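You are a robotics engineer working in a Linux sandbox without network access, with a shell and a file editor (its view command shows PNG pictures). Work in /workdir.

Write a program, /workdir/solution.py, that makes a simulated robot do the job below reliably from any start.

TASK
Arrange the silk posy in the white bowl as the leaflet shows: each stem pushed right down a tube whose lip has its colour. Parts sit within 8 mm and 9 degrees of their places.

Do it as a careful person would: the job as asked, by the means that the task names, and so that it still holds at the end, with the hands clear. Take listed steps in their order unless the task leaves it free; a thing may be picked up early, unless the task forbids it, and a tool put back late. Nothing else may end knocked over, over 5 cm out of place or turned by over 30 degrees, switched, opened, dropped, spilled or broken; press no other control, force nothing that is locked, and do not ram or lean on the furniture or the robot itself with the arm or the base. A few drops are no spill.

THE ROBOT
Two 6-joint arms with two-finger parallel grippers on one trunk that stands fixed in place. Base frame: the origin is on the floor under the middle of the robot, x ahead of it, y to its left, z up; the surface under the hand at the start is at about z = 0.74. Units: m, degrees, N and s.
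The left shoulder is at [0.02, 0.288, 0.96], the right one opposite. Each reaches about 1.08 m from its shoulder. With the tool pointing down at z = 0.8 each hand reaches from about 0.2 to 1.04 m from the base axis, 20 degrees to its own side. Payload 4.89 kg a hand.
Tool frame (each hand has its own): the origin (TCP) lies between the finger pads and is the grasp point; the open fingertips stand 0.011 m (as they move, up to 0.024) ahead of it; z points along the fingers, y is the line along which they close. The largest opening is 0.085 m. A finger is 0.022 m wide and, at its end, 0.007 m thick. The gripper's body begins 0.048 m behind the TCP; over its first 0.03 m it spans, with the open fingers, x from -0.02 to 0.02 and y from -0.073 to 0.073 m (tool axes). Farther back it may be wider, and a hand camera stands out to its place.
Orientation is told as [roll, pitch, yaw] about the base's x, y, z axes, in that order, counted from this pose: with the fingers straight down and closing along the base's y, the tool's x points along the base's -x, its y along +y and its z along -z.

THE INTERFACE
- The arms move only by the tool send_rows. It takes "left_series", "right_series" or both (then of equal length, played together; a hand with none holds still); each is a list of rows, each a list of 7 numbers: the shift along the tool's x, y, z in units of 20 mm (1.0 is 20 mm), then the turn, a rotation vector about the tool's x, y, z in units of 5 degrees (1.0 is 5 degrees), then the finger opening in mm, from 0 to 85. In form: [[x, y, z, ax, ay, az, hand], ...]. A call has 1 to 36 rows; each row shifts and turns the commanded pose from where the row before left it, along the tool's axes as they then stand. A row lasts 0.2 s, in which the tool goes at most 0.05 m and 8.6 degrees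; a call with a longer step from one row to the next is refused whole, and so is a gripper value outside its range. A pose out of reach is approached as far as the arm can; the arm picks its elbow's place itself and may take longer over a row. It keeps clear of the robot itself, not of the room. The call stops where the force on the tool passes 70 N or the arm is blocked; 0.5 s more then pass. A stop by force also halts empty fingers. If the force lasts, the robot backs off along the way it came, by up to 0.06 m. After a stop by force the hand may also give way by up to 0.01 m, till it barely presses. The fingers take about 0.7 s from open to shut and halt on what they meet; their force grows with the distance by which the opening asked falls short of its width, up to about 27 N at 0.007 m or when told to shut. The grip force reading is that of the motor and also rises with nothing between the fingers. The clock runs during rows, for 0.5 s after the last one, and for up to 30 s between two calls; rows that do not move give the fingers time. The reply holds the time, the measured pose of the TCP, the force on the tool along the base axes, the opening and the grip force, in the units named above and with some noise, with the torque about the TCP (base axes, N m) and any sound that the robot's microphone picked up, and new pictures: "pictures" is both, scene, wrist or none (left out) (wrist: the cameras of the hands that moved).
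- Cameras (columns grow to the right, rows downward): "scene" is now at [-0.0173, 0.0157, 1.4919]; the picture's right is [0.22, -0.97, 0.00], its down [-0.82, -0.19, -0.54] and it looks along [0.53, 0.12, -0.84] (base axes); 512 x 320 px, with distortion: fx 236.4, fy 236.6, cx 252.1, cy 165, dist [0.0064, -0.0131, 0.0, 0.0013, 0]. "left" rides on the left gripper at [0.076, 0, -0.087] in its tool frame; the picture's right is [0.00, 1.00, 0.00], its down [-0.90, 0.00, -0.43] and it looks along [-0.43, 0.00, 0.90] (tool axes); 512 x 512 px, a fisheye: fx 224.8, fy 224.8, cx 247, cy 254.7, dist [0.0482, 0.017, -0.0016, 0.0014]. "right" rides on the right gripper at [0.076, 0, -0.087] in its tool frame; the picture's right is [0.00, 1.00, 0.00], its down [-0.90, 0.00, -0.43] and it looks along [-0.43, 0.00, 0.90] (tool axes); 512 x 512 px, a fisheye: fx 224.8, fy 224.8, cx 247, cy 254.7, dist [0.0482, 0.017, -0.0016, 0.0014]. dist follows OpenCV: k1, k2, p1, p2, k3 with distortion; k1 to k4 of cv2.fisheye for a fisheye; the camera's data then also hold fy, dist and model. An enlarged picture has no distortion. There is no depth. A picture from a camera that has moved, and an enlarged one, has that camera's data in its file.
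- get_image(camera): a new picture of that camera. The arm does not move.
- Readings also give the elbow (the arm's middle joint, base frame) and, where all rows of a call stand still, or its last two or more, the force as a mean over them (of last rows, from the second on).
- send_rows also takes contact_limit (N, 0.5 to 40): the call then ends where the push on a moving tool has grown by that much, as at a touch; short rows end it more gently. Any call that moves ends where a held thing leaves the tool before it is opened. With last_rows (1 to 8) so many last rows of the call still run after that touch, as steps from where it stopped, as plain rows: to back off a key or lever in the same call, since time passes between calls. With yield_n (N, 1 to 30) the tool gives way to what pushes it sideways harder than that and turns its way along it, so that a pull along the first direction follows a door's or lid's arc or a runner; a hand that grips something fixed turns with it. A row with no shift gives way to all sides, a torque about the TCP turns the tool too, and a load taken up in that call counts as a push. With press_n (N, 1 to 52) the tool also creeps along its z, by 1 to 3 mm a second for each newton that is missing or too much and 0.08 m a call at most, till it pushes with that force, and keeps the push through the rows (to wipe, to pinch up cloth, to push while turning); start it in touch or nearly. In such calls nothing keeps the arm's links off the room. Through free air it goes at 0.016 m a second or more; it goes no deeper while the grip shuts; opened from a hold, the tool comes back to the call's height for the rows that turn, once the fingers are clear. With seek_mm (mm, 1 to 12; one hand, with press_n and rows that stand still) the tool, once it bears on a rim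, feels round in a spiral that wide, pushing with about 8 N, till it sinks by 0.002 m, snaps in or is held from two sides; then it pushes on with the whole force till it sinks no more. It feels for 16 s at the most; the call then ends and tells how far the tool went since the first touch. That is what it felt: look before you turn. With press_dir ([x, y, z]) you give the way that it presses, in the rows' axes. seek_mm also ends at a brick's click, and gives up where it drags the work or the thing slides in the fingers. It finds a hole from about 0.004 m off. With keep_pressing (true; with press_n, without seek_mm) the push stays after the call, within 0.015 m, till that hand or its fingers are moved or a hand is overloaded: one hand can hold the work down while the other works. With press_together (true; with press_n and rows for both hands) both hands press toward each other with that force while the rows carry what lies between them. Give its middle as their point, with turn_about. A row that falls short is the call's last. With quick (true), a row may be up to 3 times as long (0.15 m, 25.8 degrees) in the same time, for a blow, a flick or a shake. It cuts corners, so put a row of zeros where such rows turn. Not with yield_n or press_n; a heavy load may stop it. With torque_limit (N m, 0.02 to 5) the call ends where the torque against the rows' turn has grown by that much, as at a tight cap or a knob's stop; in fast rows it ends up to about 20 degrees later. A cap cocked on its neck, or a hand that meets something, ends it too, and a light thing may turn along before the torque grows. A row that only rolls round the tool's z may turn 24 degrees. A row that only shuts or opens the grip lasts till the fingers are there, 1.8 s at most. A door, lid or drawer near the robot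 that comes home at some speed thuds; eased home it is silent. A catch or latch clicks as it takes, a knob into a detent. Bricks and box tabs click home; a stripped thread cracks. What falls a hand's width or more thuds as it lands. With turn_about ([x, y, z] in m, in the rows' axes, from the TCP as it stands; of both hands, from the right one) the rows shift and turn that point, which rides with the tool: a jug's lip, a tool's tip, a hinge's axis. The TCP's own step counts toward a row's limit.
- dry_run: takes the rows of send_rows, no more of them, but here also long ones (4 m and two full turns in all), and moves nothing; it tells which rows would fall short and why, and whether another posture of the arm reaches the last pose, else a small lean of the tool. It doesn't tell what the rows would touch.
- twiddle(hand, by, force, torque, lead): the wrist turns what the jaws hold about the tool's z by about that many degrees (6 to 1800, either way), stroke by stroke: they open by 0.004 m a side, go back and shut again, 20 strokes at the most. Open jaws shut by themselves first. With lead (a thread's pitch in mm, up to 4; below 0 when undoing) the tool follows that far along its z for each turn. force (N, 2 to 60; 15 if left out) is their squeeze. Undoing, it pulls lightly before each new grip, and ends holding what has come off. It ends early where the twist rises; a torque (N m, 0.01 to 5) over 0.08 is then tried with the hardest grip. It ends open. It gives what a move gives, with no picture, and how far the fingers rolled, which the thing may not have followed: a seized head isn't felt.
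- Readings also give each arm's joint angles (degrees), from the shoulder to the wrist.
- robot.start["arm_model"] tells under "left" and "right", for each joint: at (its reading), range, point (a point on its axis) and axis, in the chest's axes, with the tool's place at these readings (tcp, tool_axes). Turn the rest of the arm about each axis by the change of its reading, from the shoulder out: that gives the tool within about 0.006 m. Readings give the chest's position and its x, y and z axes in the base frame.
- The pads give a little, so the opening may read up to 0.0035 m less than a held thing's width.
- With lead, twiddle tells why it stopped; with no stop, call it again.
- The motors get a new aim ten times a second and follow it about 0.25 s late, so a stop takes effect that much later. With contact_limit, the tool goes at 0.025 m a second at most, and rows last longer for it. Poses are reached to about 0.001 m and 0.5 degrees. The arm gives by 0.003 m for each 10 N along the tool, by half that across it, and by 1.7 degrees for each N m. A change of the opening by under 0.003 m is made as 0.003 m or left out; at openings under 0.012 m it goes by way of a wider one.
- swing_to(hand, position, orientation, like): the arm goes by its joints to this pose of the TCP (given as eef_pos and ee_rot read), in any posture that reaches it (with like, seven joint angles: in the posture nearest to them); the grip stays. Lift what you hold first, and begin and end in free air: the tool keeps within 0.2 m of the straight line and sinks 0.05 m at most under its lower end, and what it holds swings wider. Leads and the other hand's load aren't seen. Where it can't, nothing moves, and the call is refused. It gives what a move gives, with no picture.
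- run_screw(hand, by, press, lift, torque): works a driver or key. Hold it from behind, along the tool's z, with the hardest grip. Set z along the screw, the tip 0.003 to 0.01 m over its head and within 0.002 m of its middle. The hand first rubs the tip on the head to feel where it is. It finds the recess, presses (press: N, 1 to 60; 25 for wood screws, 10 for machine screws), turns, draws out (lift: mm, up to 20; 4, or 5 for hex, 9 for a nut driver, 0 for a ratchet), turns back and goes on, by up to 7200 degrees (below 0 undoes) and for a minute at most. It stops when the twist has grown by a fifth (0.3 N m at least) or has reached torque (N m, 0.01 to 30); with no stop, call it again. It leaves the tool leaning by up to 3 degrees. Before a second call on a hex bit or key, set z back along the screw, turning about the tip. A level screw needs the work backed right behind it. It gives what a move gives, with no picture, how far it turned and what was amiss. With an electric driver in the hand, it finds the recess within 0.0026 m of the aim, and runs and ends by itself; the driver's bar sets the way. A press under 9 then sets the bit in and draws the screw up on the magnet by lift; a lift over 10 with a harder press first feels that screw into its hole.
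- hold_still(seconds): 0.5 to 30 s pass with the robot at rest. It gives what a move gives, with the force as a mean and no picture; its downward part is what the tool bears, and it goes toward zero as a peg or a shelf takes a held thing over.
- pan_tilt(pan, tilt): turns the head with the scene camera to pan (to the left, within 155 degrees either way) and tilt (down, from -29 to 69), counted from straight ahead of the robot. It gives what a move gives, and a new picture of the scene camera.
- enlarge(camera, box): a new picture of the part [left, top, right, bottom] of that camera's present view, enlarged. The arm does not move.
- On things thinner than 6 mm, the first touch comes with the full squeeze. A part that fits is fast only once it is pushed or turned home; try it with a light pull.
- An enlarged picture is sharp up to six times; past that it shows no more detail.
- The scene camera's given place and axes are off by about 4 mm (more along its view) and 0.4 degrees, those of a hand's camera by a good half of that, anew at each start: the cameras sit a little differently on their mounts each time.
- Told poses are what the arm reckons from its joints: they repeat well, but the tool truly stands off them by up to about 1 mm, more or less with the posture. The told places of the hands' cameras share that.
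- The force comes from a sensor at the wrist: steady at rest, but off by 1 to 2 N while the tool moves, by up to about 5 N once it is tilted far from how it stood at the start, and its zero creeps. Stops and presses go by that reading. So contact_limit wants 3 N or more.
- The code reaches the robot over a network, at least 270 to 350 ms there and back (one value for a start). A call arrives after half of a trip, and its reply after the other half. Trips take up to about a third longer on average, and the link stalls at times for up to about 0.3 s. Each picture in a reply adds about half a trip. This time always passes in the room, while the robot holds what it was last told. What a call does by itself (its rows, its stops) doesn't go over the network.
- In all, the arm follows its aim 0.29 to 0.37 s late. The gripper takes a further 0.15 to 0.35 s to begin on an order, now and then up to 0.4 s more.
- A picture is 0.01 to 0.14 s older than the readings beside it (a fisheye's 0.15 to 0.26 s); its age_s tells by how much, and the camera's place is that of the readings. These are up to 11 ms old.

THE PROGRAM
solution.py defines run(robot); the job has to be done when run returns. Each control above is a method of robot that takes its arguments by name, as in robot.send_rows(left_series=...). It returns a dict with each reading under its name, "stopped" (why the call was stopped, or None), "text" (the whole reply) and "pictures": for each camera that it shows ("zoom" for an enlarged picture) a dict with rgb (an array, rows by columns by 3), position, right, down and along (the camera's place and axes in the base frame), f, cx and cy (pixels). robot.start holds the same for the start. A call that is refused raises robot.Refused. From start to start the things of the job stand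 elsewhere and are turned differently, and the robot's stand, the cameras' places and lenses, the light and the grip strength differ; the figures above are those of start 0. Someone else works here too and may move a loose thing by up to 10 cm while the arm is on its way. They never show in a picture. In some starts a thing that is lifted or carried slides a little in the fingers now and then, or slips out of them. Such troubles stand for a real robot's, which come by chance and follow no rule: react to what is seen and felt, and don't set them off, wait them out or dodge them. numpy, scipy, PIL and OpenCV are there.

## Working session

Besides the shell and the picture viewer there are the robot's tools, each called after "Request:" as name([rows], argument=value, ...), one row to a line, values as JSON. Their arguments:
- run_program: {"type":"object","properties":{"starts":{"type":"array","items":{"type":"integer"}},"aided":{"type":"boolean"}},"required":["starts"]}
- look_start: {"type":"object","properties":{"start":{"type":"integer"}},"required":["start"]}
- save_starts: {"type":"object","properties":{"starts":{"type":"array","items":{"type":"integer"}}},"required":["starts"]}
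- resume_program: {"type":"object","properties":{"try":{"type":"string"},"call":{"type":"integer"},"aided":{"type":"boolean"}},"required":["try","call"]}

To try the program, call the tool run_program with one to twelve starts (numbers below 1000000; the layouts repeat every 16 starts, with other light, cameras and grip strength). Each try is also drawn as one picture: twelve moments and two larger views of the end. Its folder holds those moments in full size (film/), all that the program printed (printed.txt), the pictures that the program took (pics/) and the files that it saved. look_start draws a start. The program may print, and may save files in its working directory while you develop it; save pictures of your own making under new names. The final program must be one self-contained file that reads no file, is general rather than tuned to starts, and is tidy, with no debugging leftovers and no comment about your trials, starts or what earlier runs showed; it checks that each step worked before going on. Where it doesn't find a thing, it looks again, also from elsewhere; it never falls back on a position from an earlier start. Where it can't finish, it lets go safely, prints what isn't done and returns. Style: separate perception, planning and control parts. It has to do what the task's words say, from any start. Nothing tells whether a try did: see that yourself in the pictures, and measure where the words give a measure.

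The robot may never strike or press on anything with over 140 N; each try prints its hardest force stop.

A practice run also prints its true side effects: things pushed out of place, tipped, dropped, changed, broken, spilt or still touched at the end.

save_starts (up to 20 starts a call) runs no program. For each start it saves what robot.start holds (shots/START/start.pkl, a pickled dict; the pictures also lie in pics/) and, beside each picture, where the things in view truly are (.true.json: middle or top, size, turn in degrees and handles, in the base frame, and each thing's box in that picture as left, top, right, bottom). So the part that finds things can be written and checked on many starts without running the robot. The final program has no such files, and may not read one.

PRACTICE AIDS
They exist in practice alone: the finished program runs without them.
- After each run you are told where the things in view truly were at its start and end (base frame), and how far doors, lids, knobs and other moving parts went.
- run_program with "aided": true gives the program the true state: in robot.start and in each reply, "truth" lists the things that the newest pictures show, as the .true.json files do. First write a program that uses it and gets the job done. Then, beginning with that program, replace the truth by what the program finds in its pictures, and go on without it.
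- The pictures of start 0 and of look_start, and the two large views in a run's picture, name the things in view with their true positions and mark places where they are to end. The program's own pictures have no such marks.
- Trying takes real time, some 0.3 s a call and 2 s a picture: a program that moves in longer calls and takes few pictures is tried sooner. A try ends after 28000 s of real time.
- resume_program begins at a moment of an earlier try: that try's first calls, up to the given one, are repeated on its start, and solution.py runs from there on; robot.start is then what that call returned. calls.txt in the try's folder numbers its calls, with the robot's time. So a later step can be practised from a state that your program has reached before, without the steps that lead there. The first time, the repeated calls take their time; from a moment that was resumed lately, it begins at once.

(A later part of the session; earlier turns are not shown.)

View /workdir/v/a.png

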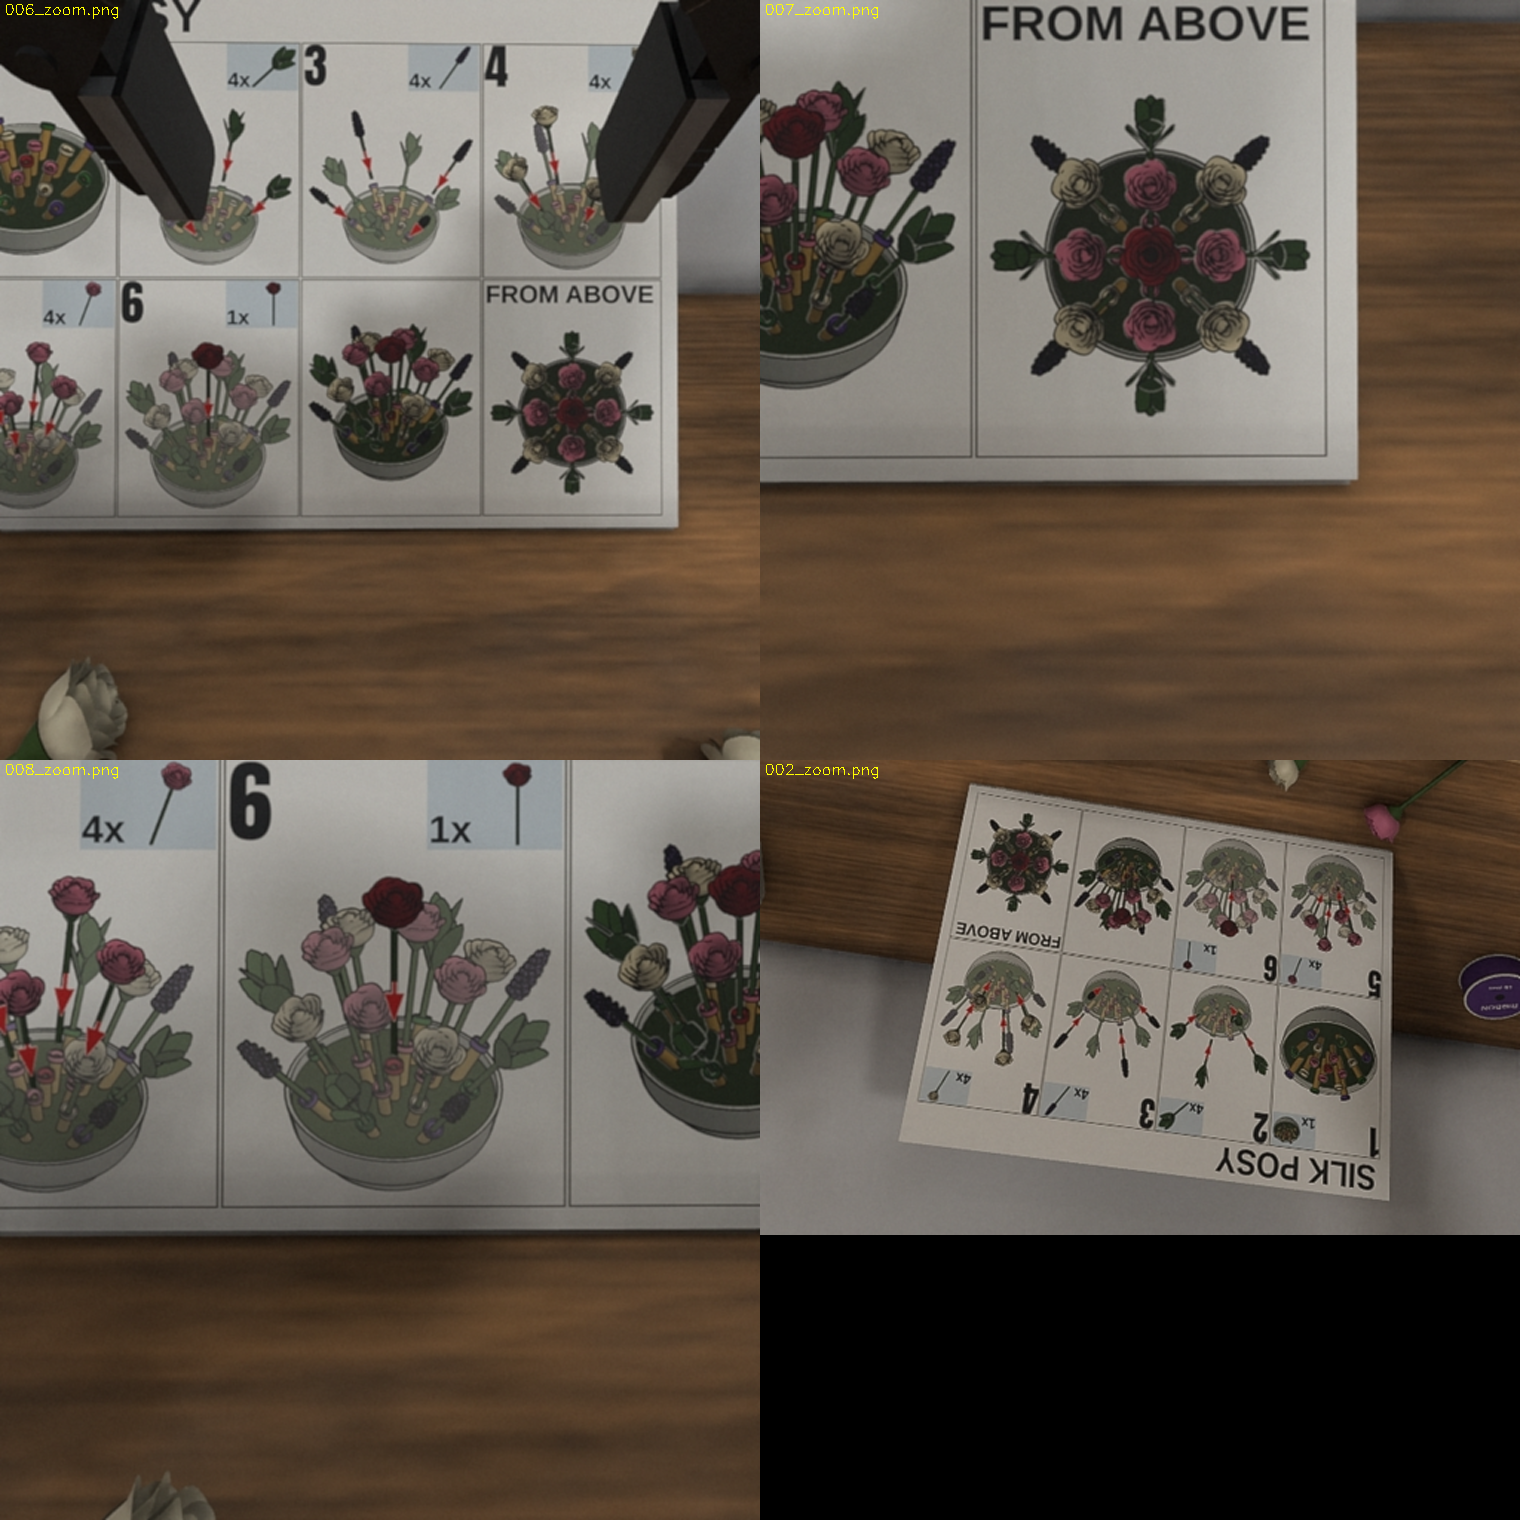

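View /workdir/v/b.png

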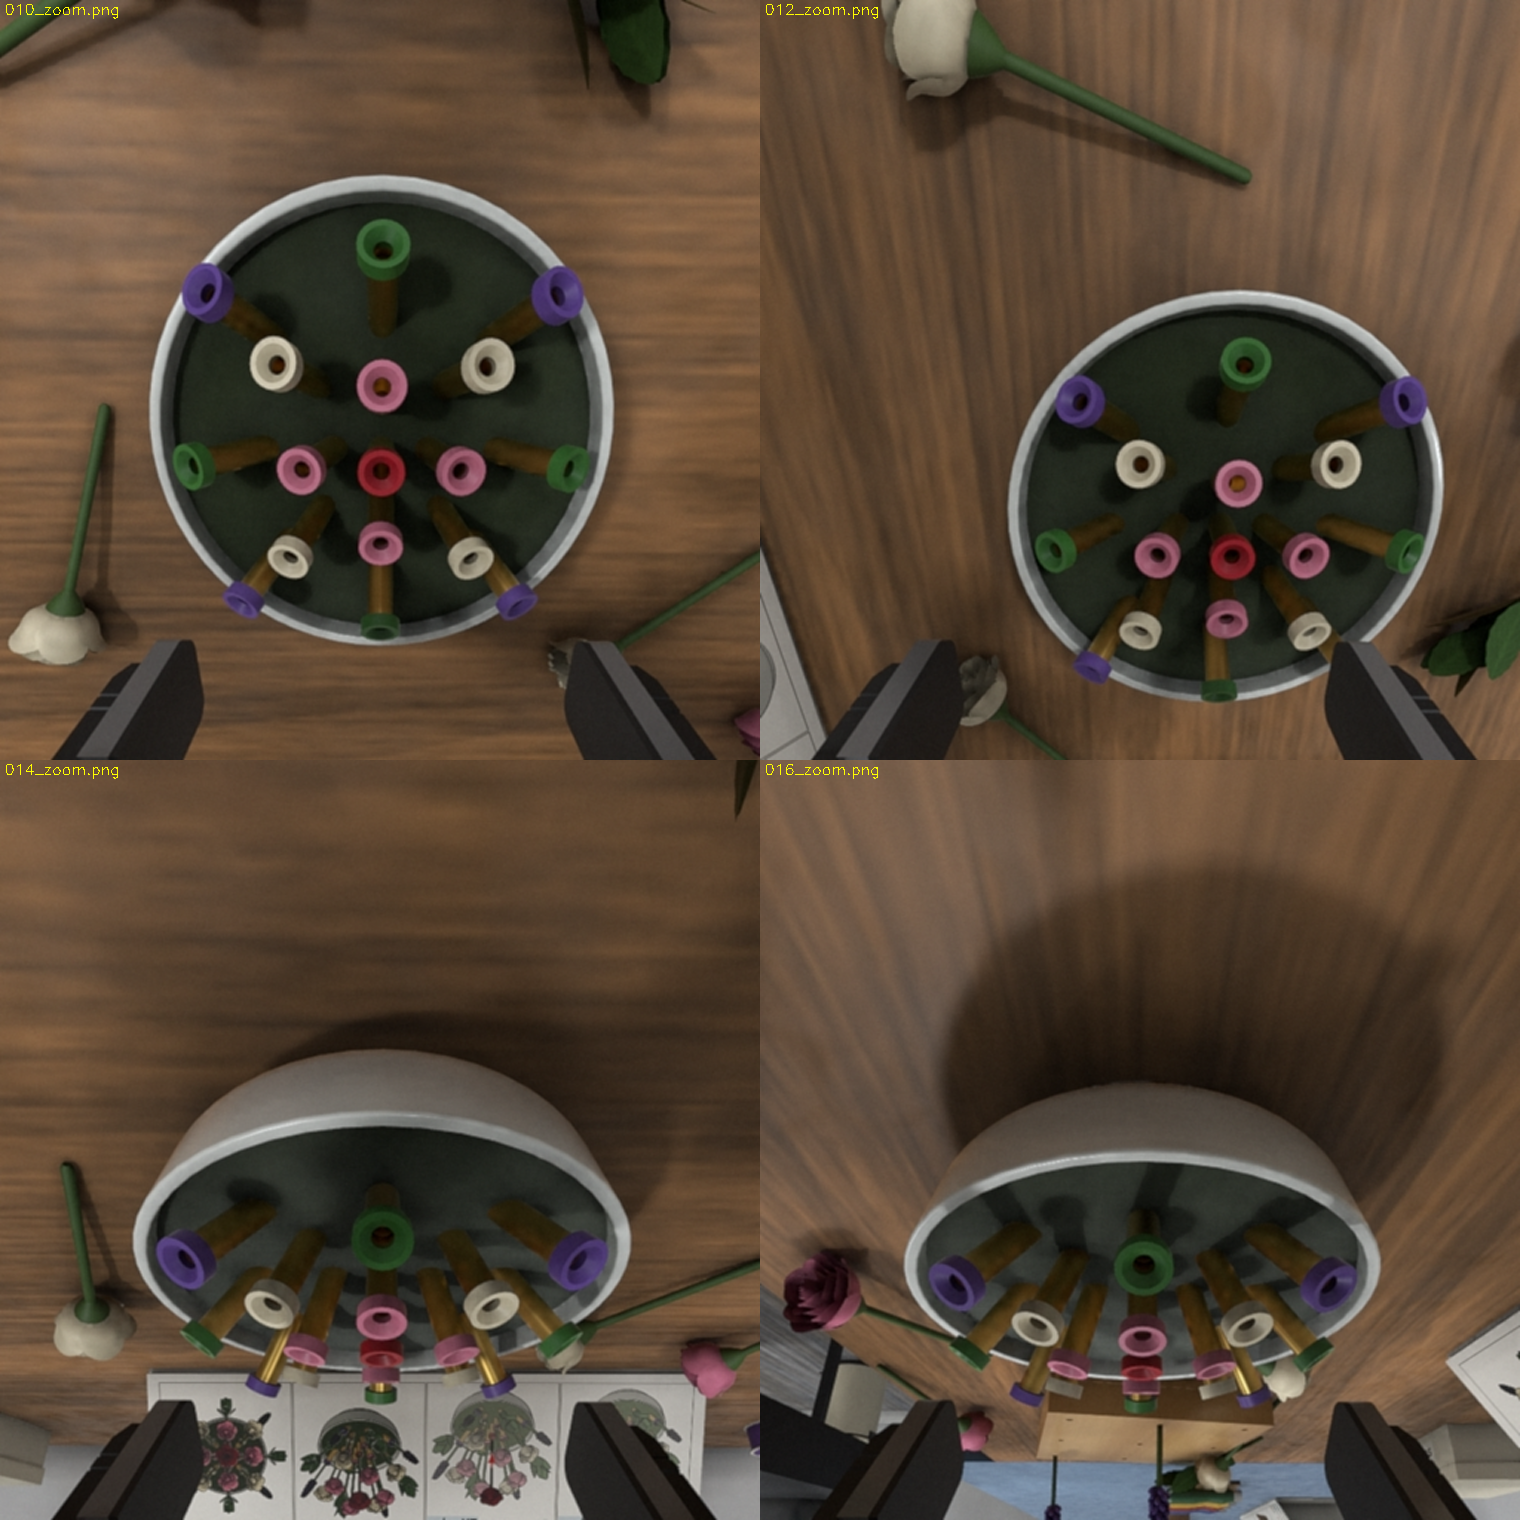

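View /workdir/v/c.png

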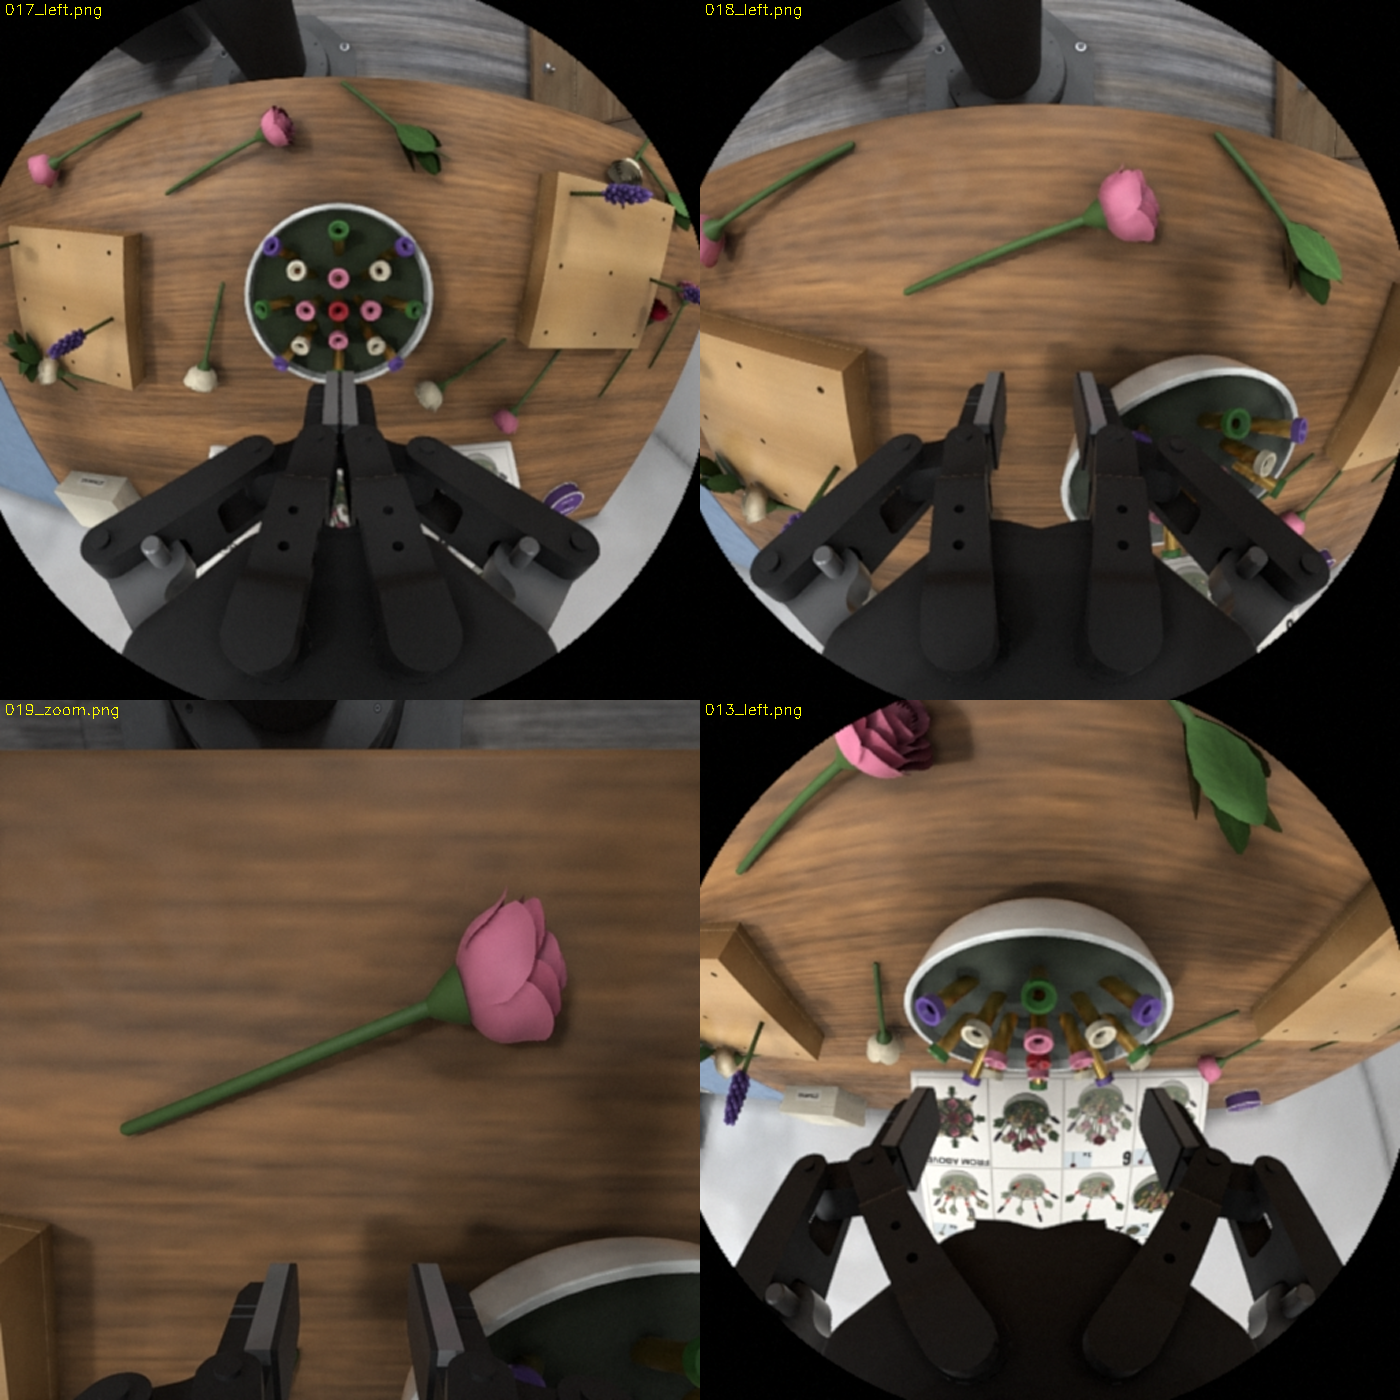

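```bash
cd /workdir && cat > fitbowl.py <<'EOF'
import numpy as np, cv2, json, pickle
from scipy.optimize import least_squares
from scipy.spatial.transform import Rotation as Rot
P='runs/003_start0/pics/'
views=[]
for n in ['010','012','014','016']:
    d=json.load(open(P+n+'_zoom.json')); d['im']=cv2.imread(P+n+'_zoom.png'); views.append(d)
def proj(d,X,dp=np.zeros(3),dr=np.zeros(3)):
    M=np.array([d['right'],d['down'],d['along']])
    c=(np.asarray(X)-d['position'])@M.T
    c=Rot.from_rotvec(dr).apply(c-dp)
    return c[...,:2]/c[...,2:]*d['f']+[d['cx'],d['cy']]
def masks(im):
    b,g,r=[im[...,i].astype(float)+4 for i in range(3)]
    return dict(green=(g>1.3*r)&(g>1.3*b)&(g>48), purple=(b>1.4*g)&(b>r), pink=(r>1.3*g)&(b>1.1*g)&(r>b)&(r<2.4*g), red=(r>2.6*g), 
      brass=(r>1.9*b)&(g>1.5*b)&(r>g)&(r<1.6*g))
if __name__=='__main__':
    out=[]
    for d in views:
        m=masks(d['im']); o=np.zeros_like(d['im'])
        for k,c in dict(green=(0,255,0),purple=(255,0,100),pink=(200,150,255),red=(0,0,255),brass=(0,200,255)).items(): o[m[k]]=c
        out.append(o)
        print({k:v for k,v in d.items() if k!='im'})
    im=views[2]['im']
    g=(255*(im/255.)**0.55).astype(np.uint8)
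    big=cv2.resize(g[270:450,80:440],None,fx=4,fy=4,interpolation=cv2.INTER_CUBIC)
    im=views[0]['im']
    g=(255*(im/255.)**0.55).astype(np.uint8)
    big2=cv2.resize(g[130:350,80:440],None,fx=4,fy=4,interpolation=cv2.INTER_CUBIC)
    cv2.imwrite('v/a.png',np.vstack([big,big2]))
EOF
python3 fitbowl.py
```

```text
{'position': [0.4572, 0.1737, 0.9773], 'right': [-0.005, 1.0, 0.0026], 'down': [0.9013, 0.0033, 0.4331], 'along': [0.4331, 0.0044, -0.9013], 'f': 360.1, 'cx': 255.8, 'cy': 383.7, 'age_s': 0.17}
{'position': [0.5329, 0.0988, 0.9773], 'right': [-1.0, 0.0017, -0.0022], 'down': [0.0006, 0.9036, 0.4284], 'along': [0.0027, 0.4284, -0.9036], 'f': 360.1, 'cx': 255.8, 'cy': 383.7, 'age_s': 0.194}
{'position': [0.339, 0.1734, 0.879], 'right': [-0.004, 1.0, 0.0013], 'down': [0.4154, 0.0006, 0.9096], 'along': [0.9096, 0.0042, -0.4154], 'f': 360.1, 'cx': 255.8, 'cy': 383.7, 'age_s': 0.174}
{'position': [0.5028, 0.3473, 0.8763], 'right': [1.0, 0.0064, 0.0046], 'down': [-0.0016, -0.4103, 0.9119], 'along': [0.0077, -0.9119, -0.4103], 'f': 360.1, 'cx': 255.8, 'cy': 383.7, 'age_s': 0.175}
```

View /workdir/v/a.png

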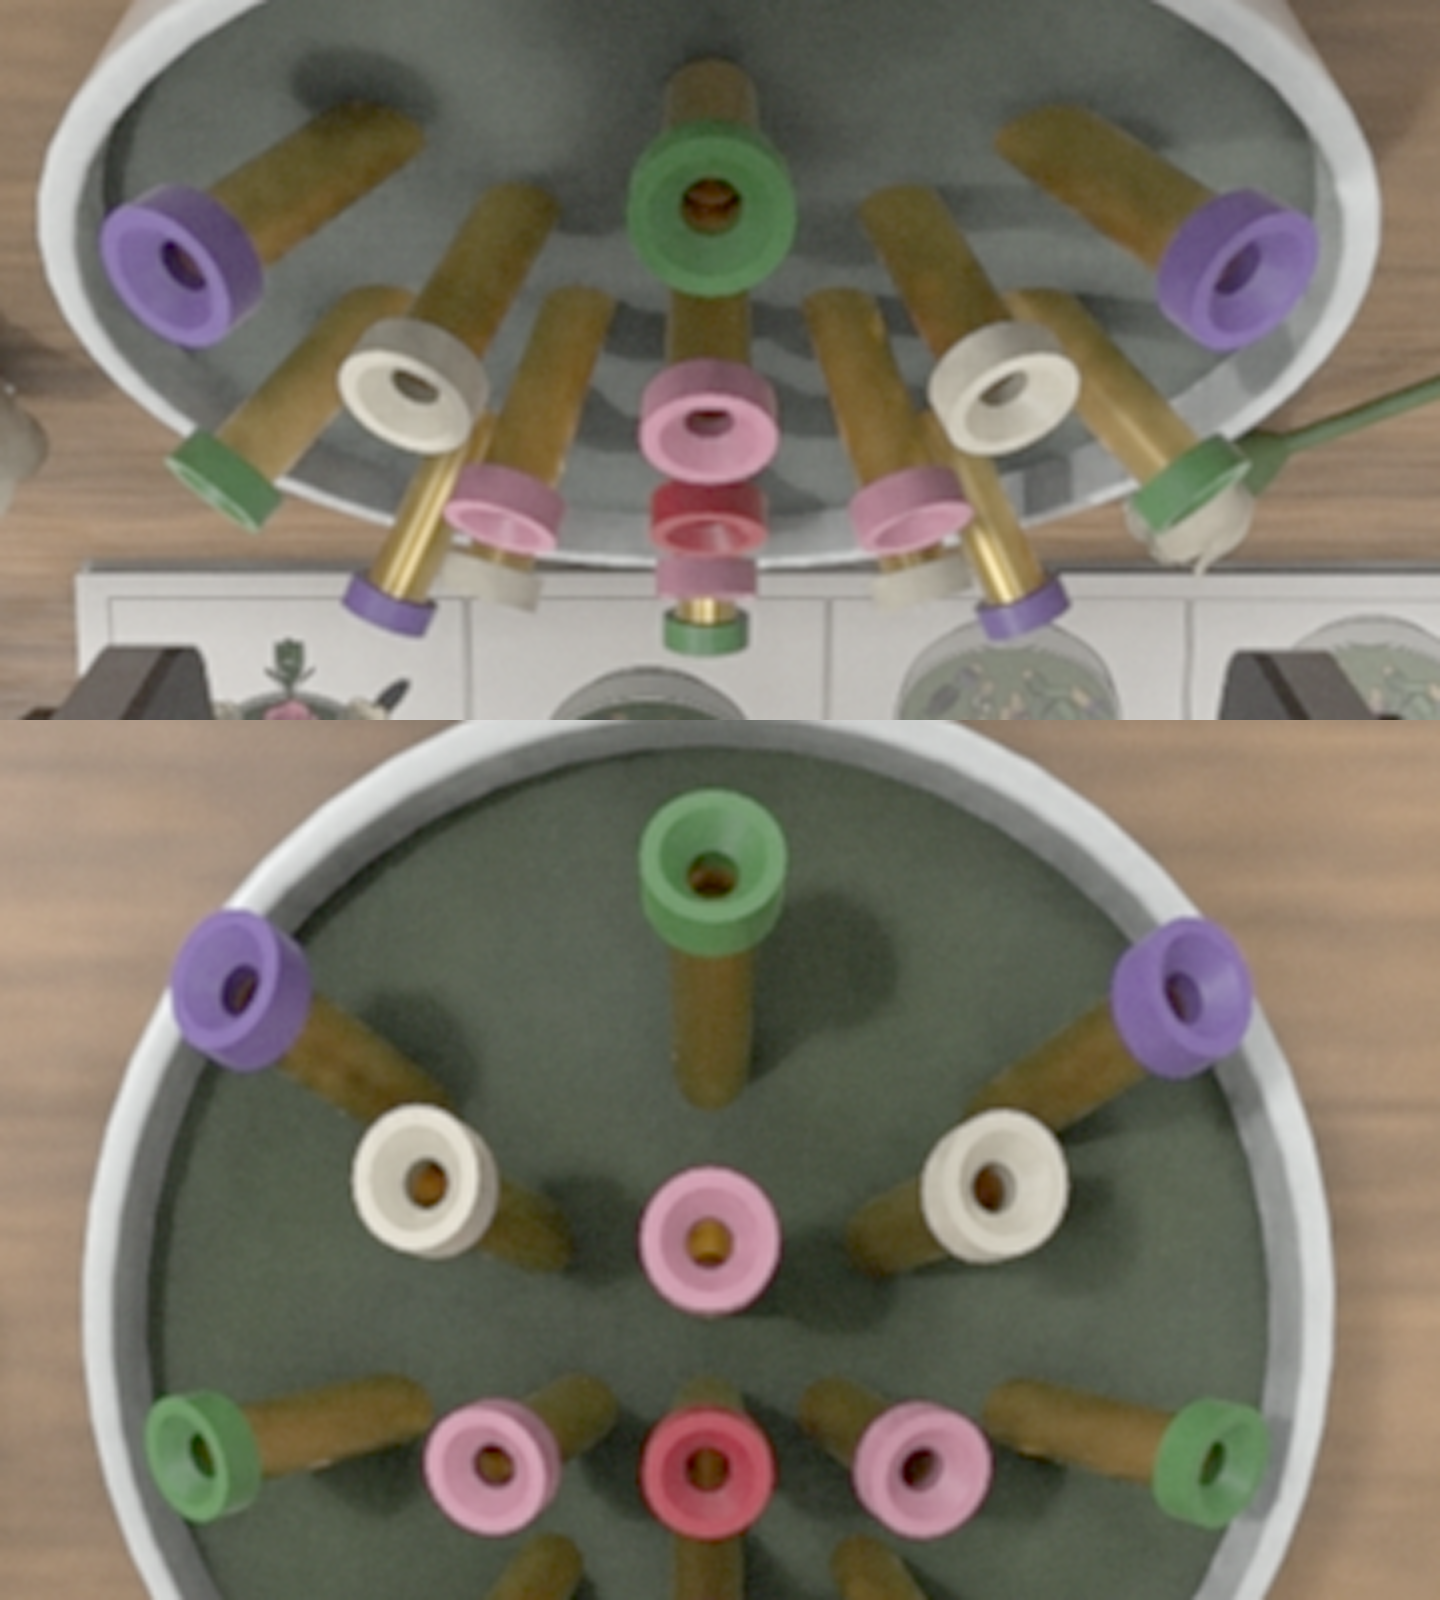

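```bash
cd /workdir && cat > fitbowl2.py <<'EOF'
from fitbowl import *
from scipy.optimize import minimize
names=['green','purple','cream','pink','red']
S=3
def labels(im):
    im=cv2.resize(cv2.GaussianBlur(im,(0,0),0.6),None,fx=S,fy=S,interpolation=cv2.INTER_CUBIC)
    b,g,r=[im[...,i].astype(float)+3 for i in range(3)]
    L=np.zeros(im.shape[:2],np.uint8)
    L[(g>1.35*r)&(g>1.35*b)&(g>34)]=1
    L[(b>1.3*g)&(b>r)]=2
    L[(r>1.3*g)&(b>1.0*g)&(r>b)]=4
    L[(r>2.7*g)]=5
    L[(r>1.7*b)&(g>1.45*b)&(r>1.05*g)&(r<1.6*g)]=6
    L[(r>1.0*g)&(r<1.15*g)&(g>1.08*b)&(g<1.35*b)&(g>60)]=3
    return L
for d in views: d['L']=labels(d['im'])
th=np.linspace(0,2*np.pi,24,endpoint=False)
x0=dict(x=.503,y=.174,yaw=0.,gr=.066,gz=.808,gt=42,pr=.074,pz=.808,pt=45,cr=.044,cz=.813,ct=28,kr=.026,kz=.815,kt=17,rz=.818,R=.0078,H=.005,Rt=.0045,foam=.78)
for i in range(4):
    for a in 'xy': x0[f'r{a}{i}']=0.
x0['dx']=0;x0['dy']=0
keys=list(x0); sc=np.array([1. if k in('gt','pt','ct','kt') else 0.3 if k=='yaw' else 0.0005 if k in ('R','H','Rt') else 0.001 for k in keys])
def tubes(p):
    out=[]
    for lab,(k,a0) in enumerate([('g',0),('p',45),('c',45),('k',0)]):
        for i in range(4):
            a=np.radians(p['yaw']+a0+90*i); e=np.array([np.cos(a),np.sin(a),0]); t=np.radians(p[k+'t'])
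            out.append((lab+1,np.array([p['x'],p['y'],p[k+'z']])+e*p[k+'r'],e*np.sin(t)+np.array([0,0,np.cos(t)])))
    out.append((5,np.array([p['x'],p['y'],p['rz']]),np.array([0,0,1.])))
    return out
def circ(c,ax,r):
    u=np.cross(ax,[.3,1,0.]);u/=np.linalg.norm(u);v=np.cross(ax,u)
    return c+r*(np.outer(np.cos(th),u)+np.outer(np.sin(th),v))
def render(p,i):
    d=views[i]; L=np.zeros_like(d['L']); items=[]
    for lab,c,ax in tubes(p):
        dist=np.linalg.norm(c-d['position'])
        items.append((dist,lab,np.vstack([circ(c,ax,p['R']),circ(c-ax*p['H'],ax,p['R'])])))
        top=circ(c-ax*p['H'],ax,p['Rt']); bot=top-ax*((top[:,2:]-p['foam'])/ax[2])
        items.append((dist+0.012,6,np.vstack([top,bot])))
    for _,lab,X in sorted(items,key=lambda t:-t[0]):
        uv=proj(d,X,np.array([p['dx'],p['dy'],0]),np.array([p[f'rx{i}'],p[f'ry{i}'],0]))
        h=cv2.convexHull((((uv+.5)*S-.5)*16).astype(np.int32))
        cv2.fillConvexPoly(L,h,int(lab),8,4)
    return L
def cost(v):
    p=dict(zip(keys,np.array([x0[k] for k in keys])+v*sc))
    return sum(np.count_nonzero(render(p,i)!=views[i]['L']) for i in range(4))+20*np.sum(v[20:]**2)
v=np.zeros(len(keys)); best=cost(v)
for st in [2,1,1,.5,.5,.25,.25,.12]:
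    for j in range(len(v)):
        for sg in (1,-1):
            while True:
                w=v.copy(); w[j]+=sg*st; c=cost(w)
                if c<best: v,best=w,c
                else: break
    print(st,best,flush=True)
p=dict(zip(keys,np.array([x0[k] for k in keys])+v*sc)); print({k:round(float(a),4) for k,a in p.items()})
o=[]
for i in (0,2):
    im=cv2.resize((255*(views[i]['im']/255.)**0.6).astype(np.uint8),None,fx=S,fy=S,interpolation=cv2.INTER_CUBIC); L=render(p,i)
    e=cv2.morphologyEx(L,cv2.MORPH_GRADIENT,np.ones((2,2)))>0; im[e]=(255,255,0); o.append(im[(380,830)[i//2]:(1300,1350)[i//2],250:1300])
cv2.imwrite('v/a.png',np.vstack(o))
EOF
time python3 fitbowl2.py
```

```text
2 1397862.0
1 1370134.0
1 1368662.0
0.5 1365086.0
0.5 1361945.0
0.25 1358631.5
0.25 1357990.75
0.12 1356940.342
{'x': 0.503, 'y': 0.174, 'yaw': -0.3, 'gr': 0.0617, 'gz': 0.8084, 'gt': 34.63, 'pr': 0.0714, 'pz': 0.8078, 'pt': 36.75, 'cr': 0.0447, 'cz': 0.8111, 'ct': 23.38, 'kr': 0.0259, 'kz': 0.8124, 'kt': 15.64, 'rz': 0.8137, 'R': 0.0076, 'H': 0.0042, 'Rt': 0.0045, 'foam': 0.781, 'rx0': 0.0041, 'ry0': 0.0033, 'rx1': 0.0079, 'ry1': 0.0039, 'rx2': -0.0073, 'ry2': 0.0025, 'rx3': -0.0056, 'ry3': 0.0094, 'dx': 0.0, 'dy': 0.0}
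real	0m9.782s
user	0m9.757s
sys	0m0.116s
```

View /workdir/v/a.png

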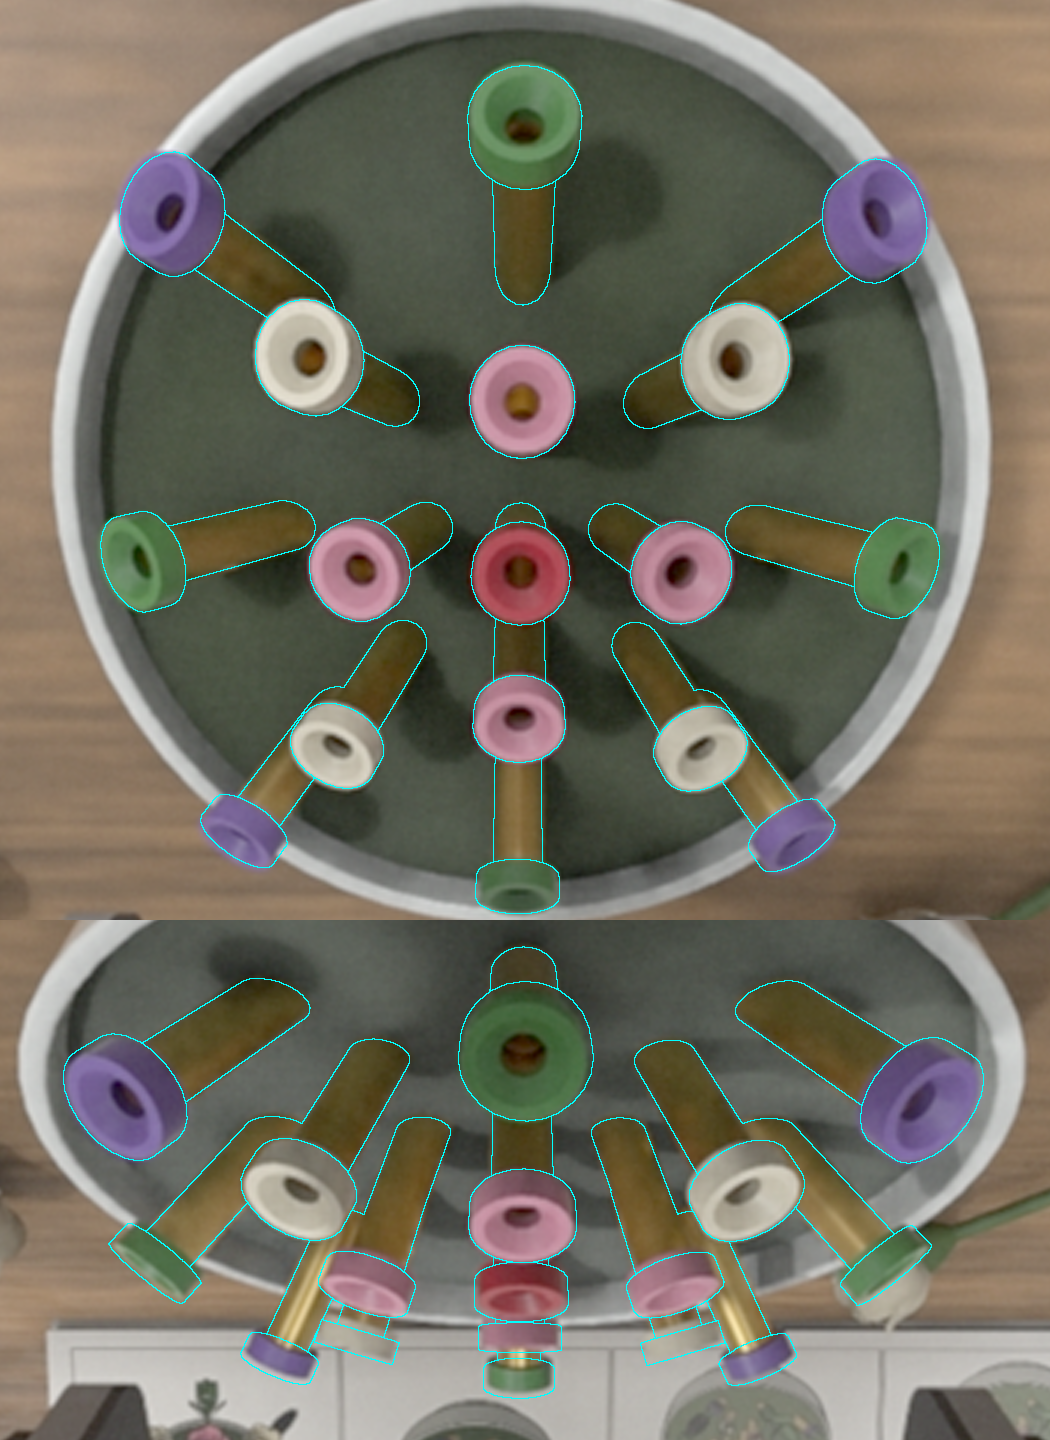

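```bash
cd /workdir && cat > base.py <<'EOF'
import numpy as np, pickle, time, cv2
from scipy.spatial.transform import Rotation as Rot
UP=np.array([0,0,1.])
R0=np.diag([-1.,1.,-1.])
def rot_of(rpy): return Rot.from_euler('xyz',rpy,degrees=True).as_matrix()@R0
def unit(v): v=np.asarray(v,float); return v/np.linalg.norm(v)
def frame(z,x):
    z=unit(z); y=unit(np.cross(z,x)); return np.column_stack([np.cross(y,z),y,z])
def turn(axis,deg): return Rot.from_rotvec(unit(axis)*np.radians(deg)).as_matrix()
class Kin:
    def __init__(s,m,chest):
        k=[0,1,3,4,5,6]
        P=np.array(m['point'])[k]+chest; A=np.array(m['axis'])[k]; s.q0=np.array(m['at'])[k]; s.range=np.array(m['range'])[k]
        tcp=np.array(m['tcp'])+chest; R=np.array(m['tool_axes']).T
        s.base=P[0]; n=A[1]; 
        fl=lambda v: np.linalg.norm(v-(v@n)*n)
        s.upper=fl(P[2]-P[1]); s.fore=fl(P[3]-P[2]); s.tool=(tcp-P[4])@R[:,2]; w=tcp-s.tool*R[:,2]
        s.wrist=np.linalg.norm(w-P[4]); s.off=(w-s.base)@n
        s.th0=s.angles(tcp,R); a6=unit(np.cross(R[:,2],n))
        s.sign=np.sign([A[0]@UP,A[1]@n,A[2]@n,A[3]@n,A[4]@a6,A[5]@R[:,2]])
    def angles(s,p,R):
        z=R[:,2]; w=p-s.tool*z-s.base
        phi=np.arctan2(w[1],w[0])-np.arcsin(s.off/np.hypot(w[0],w[1]))
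        e=np.array([np.cos(phi),np.sin(phi),0]); n=np.cross(UP,e); a=unit(np.cross(z,n)); k=w-s.wrist*a
        r,h=k@e,k[2]; c=(r*r+h*h-s.upper**2-s.fore**2)/(2*s.upper*s.fore)
        if abs(c)>1: return None
        b=np.arccos(c); sh=np.arctan2(r,h)-np.arctan2(s.fore*np.sin(b),s.upper+s.fore*c)
        w1=np.pi/2-np.arctan2(a[2],a@e)-sh-b
        return np.degrees([phi,sh,b,w1,np.arcsin(z@n),np.arctan2(R[:,1]@a,-R[:,0]@a)])
    def ik(s,p,R):
        th=s.angles(p,R)
        if th is None: return None
        q=s.q0+s.sign*(th-s.th0); q[5]=(q[5]+180)%360-180; return q
class Arm:
    def __init__(s,robot,side,model=None):
        s.r=robot; s.side=side; s.gap=85.; s.read(robot.start); s.kin=Kin((model or robot.start['arm_model'])[side],np.array(robot.start['chest position']))
        s.gap=min(85.,round(robot.start[side+'_finger_gap']*1000)); 
        if robot.start[side+'_finger_force']>5: s.gap=0.
    def read(s,rep):
        s.rep=rep
        s.p=np.array(rep[s.side+'_eef_pos'],float); s.R=rot_of(rep[s.side+'_ee_rot']); s.F=np.array(rep[s.side+'_contact_force'])
    def rows(s,p,R,step=0.045,ang=8.):
        qa,qb=s.kin.ik(s.p,s.R),s.kin.ik(p,R); za,zb=s.R[:,2],R[:,2]
        def pose(t):
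            z=unit(za+(zb-za)*t); pt=s.p+(p-s.p)*t; Rt=frame(z,[1,0,0]); q=s.kin.ik(pt,Rt)
            return pt,Rt@turn(UP,s.kin.sign[5]*(qa[5]+(qb[5]-qa[5])*t-q[5]))
        n=int(max(1,np.ceil(np.linalg.norm(p-s.p)/step)))
        while True:
            ps=[(s.p,s.R)]+[pose(i/n) for i in range(1,n+1)]
            rows=[[float(v) for v in list(Ra.T@(pb-pa)/0.02)+list(np.degrees(Rot.from_matrix(Ra.T@Rb).as_rotvec())/5)+[s.gap]] for (pa,Ra),(pb,Rb) in zip(ps,ps[1:])]
            if max(np.linalg.norm(r[3:6]) for r in rows)*5<=ang: return rows
            n+=1
    def go(s,p,R=None,gap=None,step=0.045,ang=8.,still=0,tag='',**kw):
        if R is None: R=s.R
        if gap is not None: s.gap=gap
        p=np.array(p,float)
        rows=s.rows(p,R,step,ang)+[[0,0,0,0,0,0,s.gap]]*still
        while rows:
            rep=s.r.send_rows(**{s.side+'_series':rows[:36]},**kw); rows=rows[36:]
            s.read(rep)
            if rep['stopped']: print('STOP',rep['stopped']); break
        print(tag,s.side,'err mm',np.round((s.p-p)*1000,1),'deg',np.round(np.degrees(Rot.from_matrix(R@s.R.T).as_rotvec()),1),'F',rep[s.side+'_contact_force'],'gap',rep[s.side+'_finger_gap'],rep[s.side+'_finger_force'],'q',rep[s.side+'_joint angles'],'t',rep['t'])
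        return rep
    def grip(s,gap,n=1,**kw):
        s.gap=gap
        rep=s.r.send_rows(**{s.side+'_series':[[0,0,0,0,0,0,gap]]*n},**kw); s.read(rep)
        print('grip',s.side,gap,'->',rep[s.side+'_finger_gap'],rep[s.side+'_finger_force'],'F',rep['left_contact_force'],rep['right_contact_force'],rep['stopped'],rep.get('sound'),'t',rep['t'])
        return rep
LOG=[]
def keep(name,rep):
    LOG.append((name,dict(rep))); pickle.dump(LOG,open('log.pkl','wb'))
def ray(d,uv):
    x=(np.array(uv,float)-[d['cx'],d['cy']])/d['f']
    if d.get('model')=='fisheye':
        x=cv2.fisheye.undistortPoints(x.reshape(1,1,2),np.eye(3),np.array(d['dist']))[0,0]
    return unit(x[0]*np.array(d['right'])+x[1]*np.array(d['down'])+np.array(d['along']))
def onz(d,uv,z):
    r=ray(d,uv); return np.array(d['position'])+r*(z-d['position'][2])/r[2]
EOF
cat > t.py <<'EOF'
from base import *
import json
s=pickle.load(open('shots/0/start.pkl','rb'))
K=Kin(s['arm_model']['left'],np.array(s['chest position'])); print(vars(K))
K2=Kin(s['arm_model']['right'],np.array(s['chest position'])); print(vars(K2))
for n,r in pickle.load(open('runs/003_start0/log.pkl','rb')):
    if 'left_eef_pos' in r: print(np.round(K.ik(np.array(r['left_eef_pos']),rot_of(r['left_ee_rot'])),1),r['left_joint angles'])
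d=json.load(open('runs/003_start0/pics/019_zoom.json'))
k=512/700
print(onz(d,[123*k,431*k],0.7425),onz(d,[428*k,311*k],0.757),onz(d,[565*k,257*k],0.762))
d=json.load(open('runs/003_start0/pics/018_left.json'))
print(onz(d,[517*k,133*k],0.7425),onz(d,[587*k,223*k],0.753),onz(d,[635*k,288*k],0.759))
EOF
python3 t.py
```

```text
{'q0': array([17.03,  7.87, 88.45, 96.38, 90.03, 16.95]), 'range': array([[-170.,  170.],
       [ -95.,  112.],
       [   2.,  164.],
       [ -66.,  273.],
       [-170.,  170.],
       [-175.,  175.]]), 'base': array([0.0601, 0.42  , 0.96  ]), 'upper': np.float64(0.4250021487766132), 'fore': np.float64(0.39197104483876344), 'tool': np.float64(0.24199965000000023), 'wrist': np.float64(0.10000651281124517), 'off': np.float64(-0.1339900298802995), 'th0': array([-1.70299370e+01,  7.87159118e+00,  8.84555520e+01, -6.38404888e+00,
        2.94150150e-02, -1.69554234e+01]), 'sign': array([-1.,  1.,  1., -1.,  1., -1.])}
{'q0': array([-4.02, 12.72, 82.47, 95.18, 90.01, -4.02]), 'range': array([[-170.,  170.],
       [ -95.,  112.],
       [   2.,  164.],
       [ -66.,  273.],
       [-170.,  170.],
       [-175.,  175.]]), 'base': array([ 0.0601, -0.42  ,  0.96  ]), 'upper': np.float64(0.42501913013142967), 'fore': np.float64(0.39206398695880174), 'tool': np.float64(0.24210141999999998), 'wrist': np.float64(0.09994906091858745), 'off': np.float64(0.13396817923328994), 'th0': array([-4.02517522e+00,  1.27119108e+01,  8.24686641e+01, -5.18137923e+00,
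       -1.14308897e-02, -4.02517538e+00]), 'sign': array([ 1.,  1.,  1., -1., -1.,  1.])}
[ 17.1  13.4 116.5 163.6  99.7  14.1] [17.1, 13.3, 0.0, 116.5, 163.6, 99.6, 14.0]
[ 13.   14.4 113.3 127.7  90.2  13.2] [13.0, 14.4, 0.0, 113.3, 127.7, 90.2, 13.2]
[ 12.8  14.3 113.4 127.8  89.9 102.6] [12.9, 14.4, 0.0, 113.3, 127.8, 90.0, 102.7]
[ 23.1  18.2 146.5 202.2 104.8  18.1] [23.1, 18.2, 0.0, 146.5, 202.3, 104.8, 18.1]
[ -13.7   12.   131.1  132.2   51.1 -107.3] [-13.7, 12.0, 0.0, 131.0, 132.1, 51.1, -107.4]
[ 13.6   6.3 112.6 118.5  89.9  13.4] [13.6, 6.3, 0.0, 112.6, 118.5, 89.9, 13.4]
[ 27.1  18.4 121.8 140.1  90.   26.9] [27.2, 18.5, 0.0, 121.8, 140.1, 90.1, 26.9]
[0.39795317 0.00287356 0.7425    ] [0.36028581 0.10169814 0.757     ] [0.34733607 0.13560445 0.762     ]
[0.30509183 0.17648225 0.7425    ] [0.3486421  0.22352538 0.753     ] [0.38249478 0.27300745 0.759     ]
```

```bash
cd /workdir && cat > exp2.py <<'EOF'
B=np.array([0.503,0.174,0])
def tube(r,z,t,a):
    a=np.radians(a); t=np.radians(t); e=np.array([np.cos(a),np.sin(a),0]); return B+e*r+UP*z, e*np.sin(t)+UP*np.cos(t)
def show(rep,near):
    for t in rep.get('truth',[]):
        if np.linalg.norm(np.array(t['centre'])-near)<0.09: print('   ',t['name'],t['centre'],t['yaw'],t['tilt'])
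def zoom(robot,side,box=[127,100,367,340]): return robot.enlarge(camera=side,box=box)
def transfer(robot,L,Rr,tip,top,sg,sh,lip,ax,alpha,length):
    u=unit(top-tip); g=tip+u*sg; RA=frame(-UP,-u); pA=np.array([g[0],g[1],0.767])
    L.go(pA+UP*0.2,RA,gap=22); L.go(pA+UP*0.04,still=2); zoom(robot,'left'); L.go(pA,step=0.01); L.grip(0,2)
    L.go(pA+UP*0.2,still=2,pictures='wrist')
    tipA=RA.T@(tip-pA); uA=RA.T@u
    H=np.array([0.40,0.0,0.95]); RH=frame([0,-1,-1],[0,1,-1]); L.go(H,RH,still=2)
    tipW=L.p+L.R@tipA; uW=L.R@uA; head=tipW+uW*sh
    m=unit(np.cross(L.R[:,2],uW)); m=m*np.sign(-m[0]); a=np.radians(alpha)
    RB=frame(-uW*np.cos(a)-m*np.sin(a),m)
    Rr.go(head-RB[:,2]*0.08,RB,gap=60,still=2,pictures='both'); zoom(robot,'right')
    Rr.go(head-RB[:,2]*0.003,step=0.02,still=2); zoom(robot,'right',[127,150,367,390]); Rr.grip(0,2); zoom(robot,'right',[127,150,367,390])
    tipB=Rr.R.T@(tipW-Rr.p); uB=Rr.R.T@uW
    L.grip(30,2); L.go(L.p-L.R[:,2]*0.08,still=2); show(zoom(robot,'left'),head); print('predicted centre',tipW+uW*length/2); zoom(robot,'right')
    L.go([0.42,0.42,1.05],rot_of([0,0,0]))
    insert(robot,Rr,tipB,uB,lip,ax,length)
def insert(robot,A,tipB,uB,lip,ax,length):
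    m=unit(np.cross(np.cross(ax,UP),ax)); R=frame(-ax,m)@frame(-uB,[1,0,0]).T
    p=lip-R@tipB
    A.go(p+ax*0.02+UP*0.1,R); A.go(p+ax*0.012,still=2,pictures='both'); show(zoom(robot,A.side),lip); print('predicted centre',lip+ax*(0.012+length/2))
    for i in range(8):
        rep=A.go(p-ax*(0.008*i),step=0.004,contact_limit=12,still=2,tag='ins%d'%i); print('     along',round(A.F@ax,1),'depth',round((p-A.p)@ax*1000,1),rep['text'][-150:].split('head pan')[1])
        if rep['stopped']: break
    show(zoom(robot,A.side),lip)
    A.grip(min(85,rep[A.side+'_finger_gap']*1000+14),3); A.go(A.p-A.R[:,2]*0.07,still=2,pictures='both'); show(zoom(robot,A.side),lip)
    A.go(A.p+UP*0.1)
def run(robot):
    L=Arm(robot,'left'); Rr=Arm(robot,'right')
    for gap in (0,22):
        L.go([0.66,0.15,0.80],rot_of([0,0,0]),gap=gap,still=3); L.go([0.66,0.15,0.75],step=0.002,contact_limit=5); print('touch',gap,L.p,L.F); L.go([0.66,0.15,0.80])
    L.go([0.6,0.15,1.0])
    transfer(robot,L,Rr,np.array([0.305,0.176,0.7425]),np.array([0.382,0.273,0.761]),0.05,0.098,*tube(0.0617,0.809,35,-90),25,0.122)
    Rr.go([0.45,-0.3,1.1],rot_of([0,0,0]))
    transfer(robot,L,Rr,np.array([0.398,0.003,0.7425]),np.array([0.347,0.136,0.762]),0.08,0.130,*tube(0.026,0.813,15,180),0,0.145)
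    h=np.array([0.519,-0.071,0.848]); a=np.radians(30); RB=frame([0,-np.sin(a),-np.cos(a)],[0,1,0])
    Rr.go(h-RB[:,2]*0.15,RB,gap=40); Rr.go(h-RB[:,2]*0.06,still=2); zoom(robot,'right'); Rr.go(h,step=0.02,still=2); Rr.grip(0,2); zoom(robot,'right')
    tipB=Rr.R.T@(np.array([0.519,-0.071,0.748])-Rr.p); uB=Rr.R.T@UP
    for i in range(1,6): Rr.go(h+UP*0.008*i,step=0.004,still=2,tag='pull')
    Rr.go(h+UP*0.15)
    insert(robot,Rr,tipB,uB,*tube(0.0714,0.808,37,-45),0.119)
EOF
cat base.py exp2.py > solution.py
```

```text
(no output)
```

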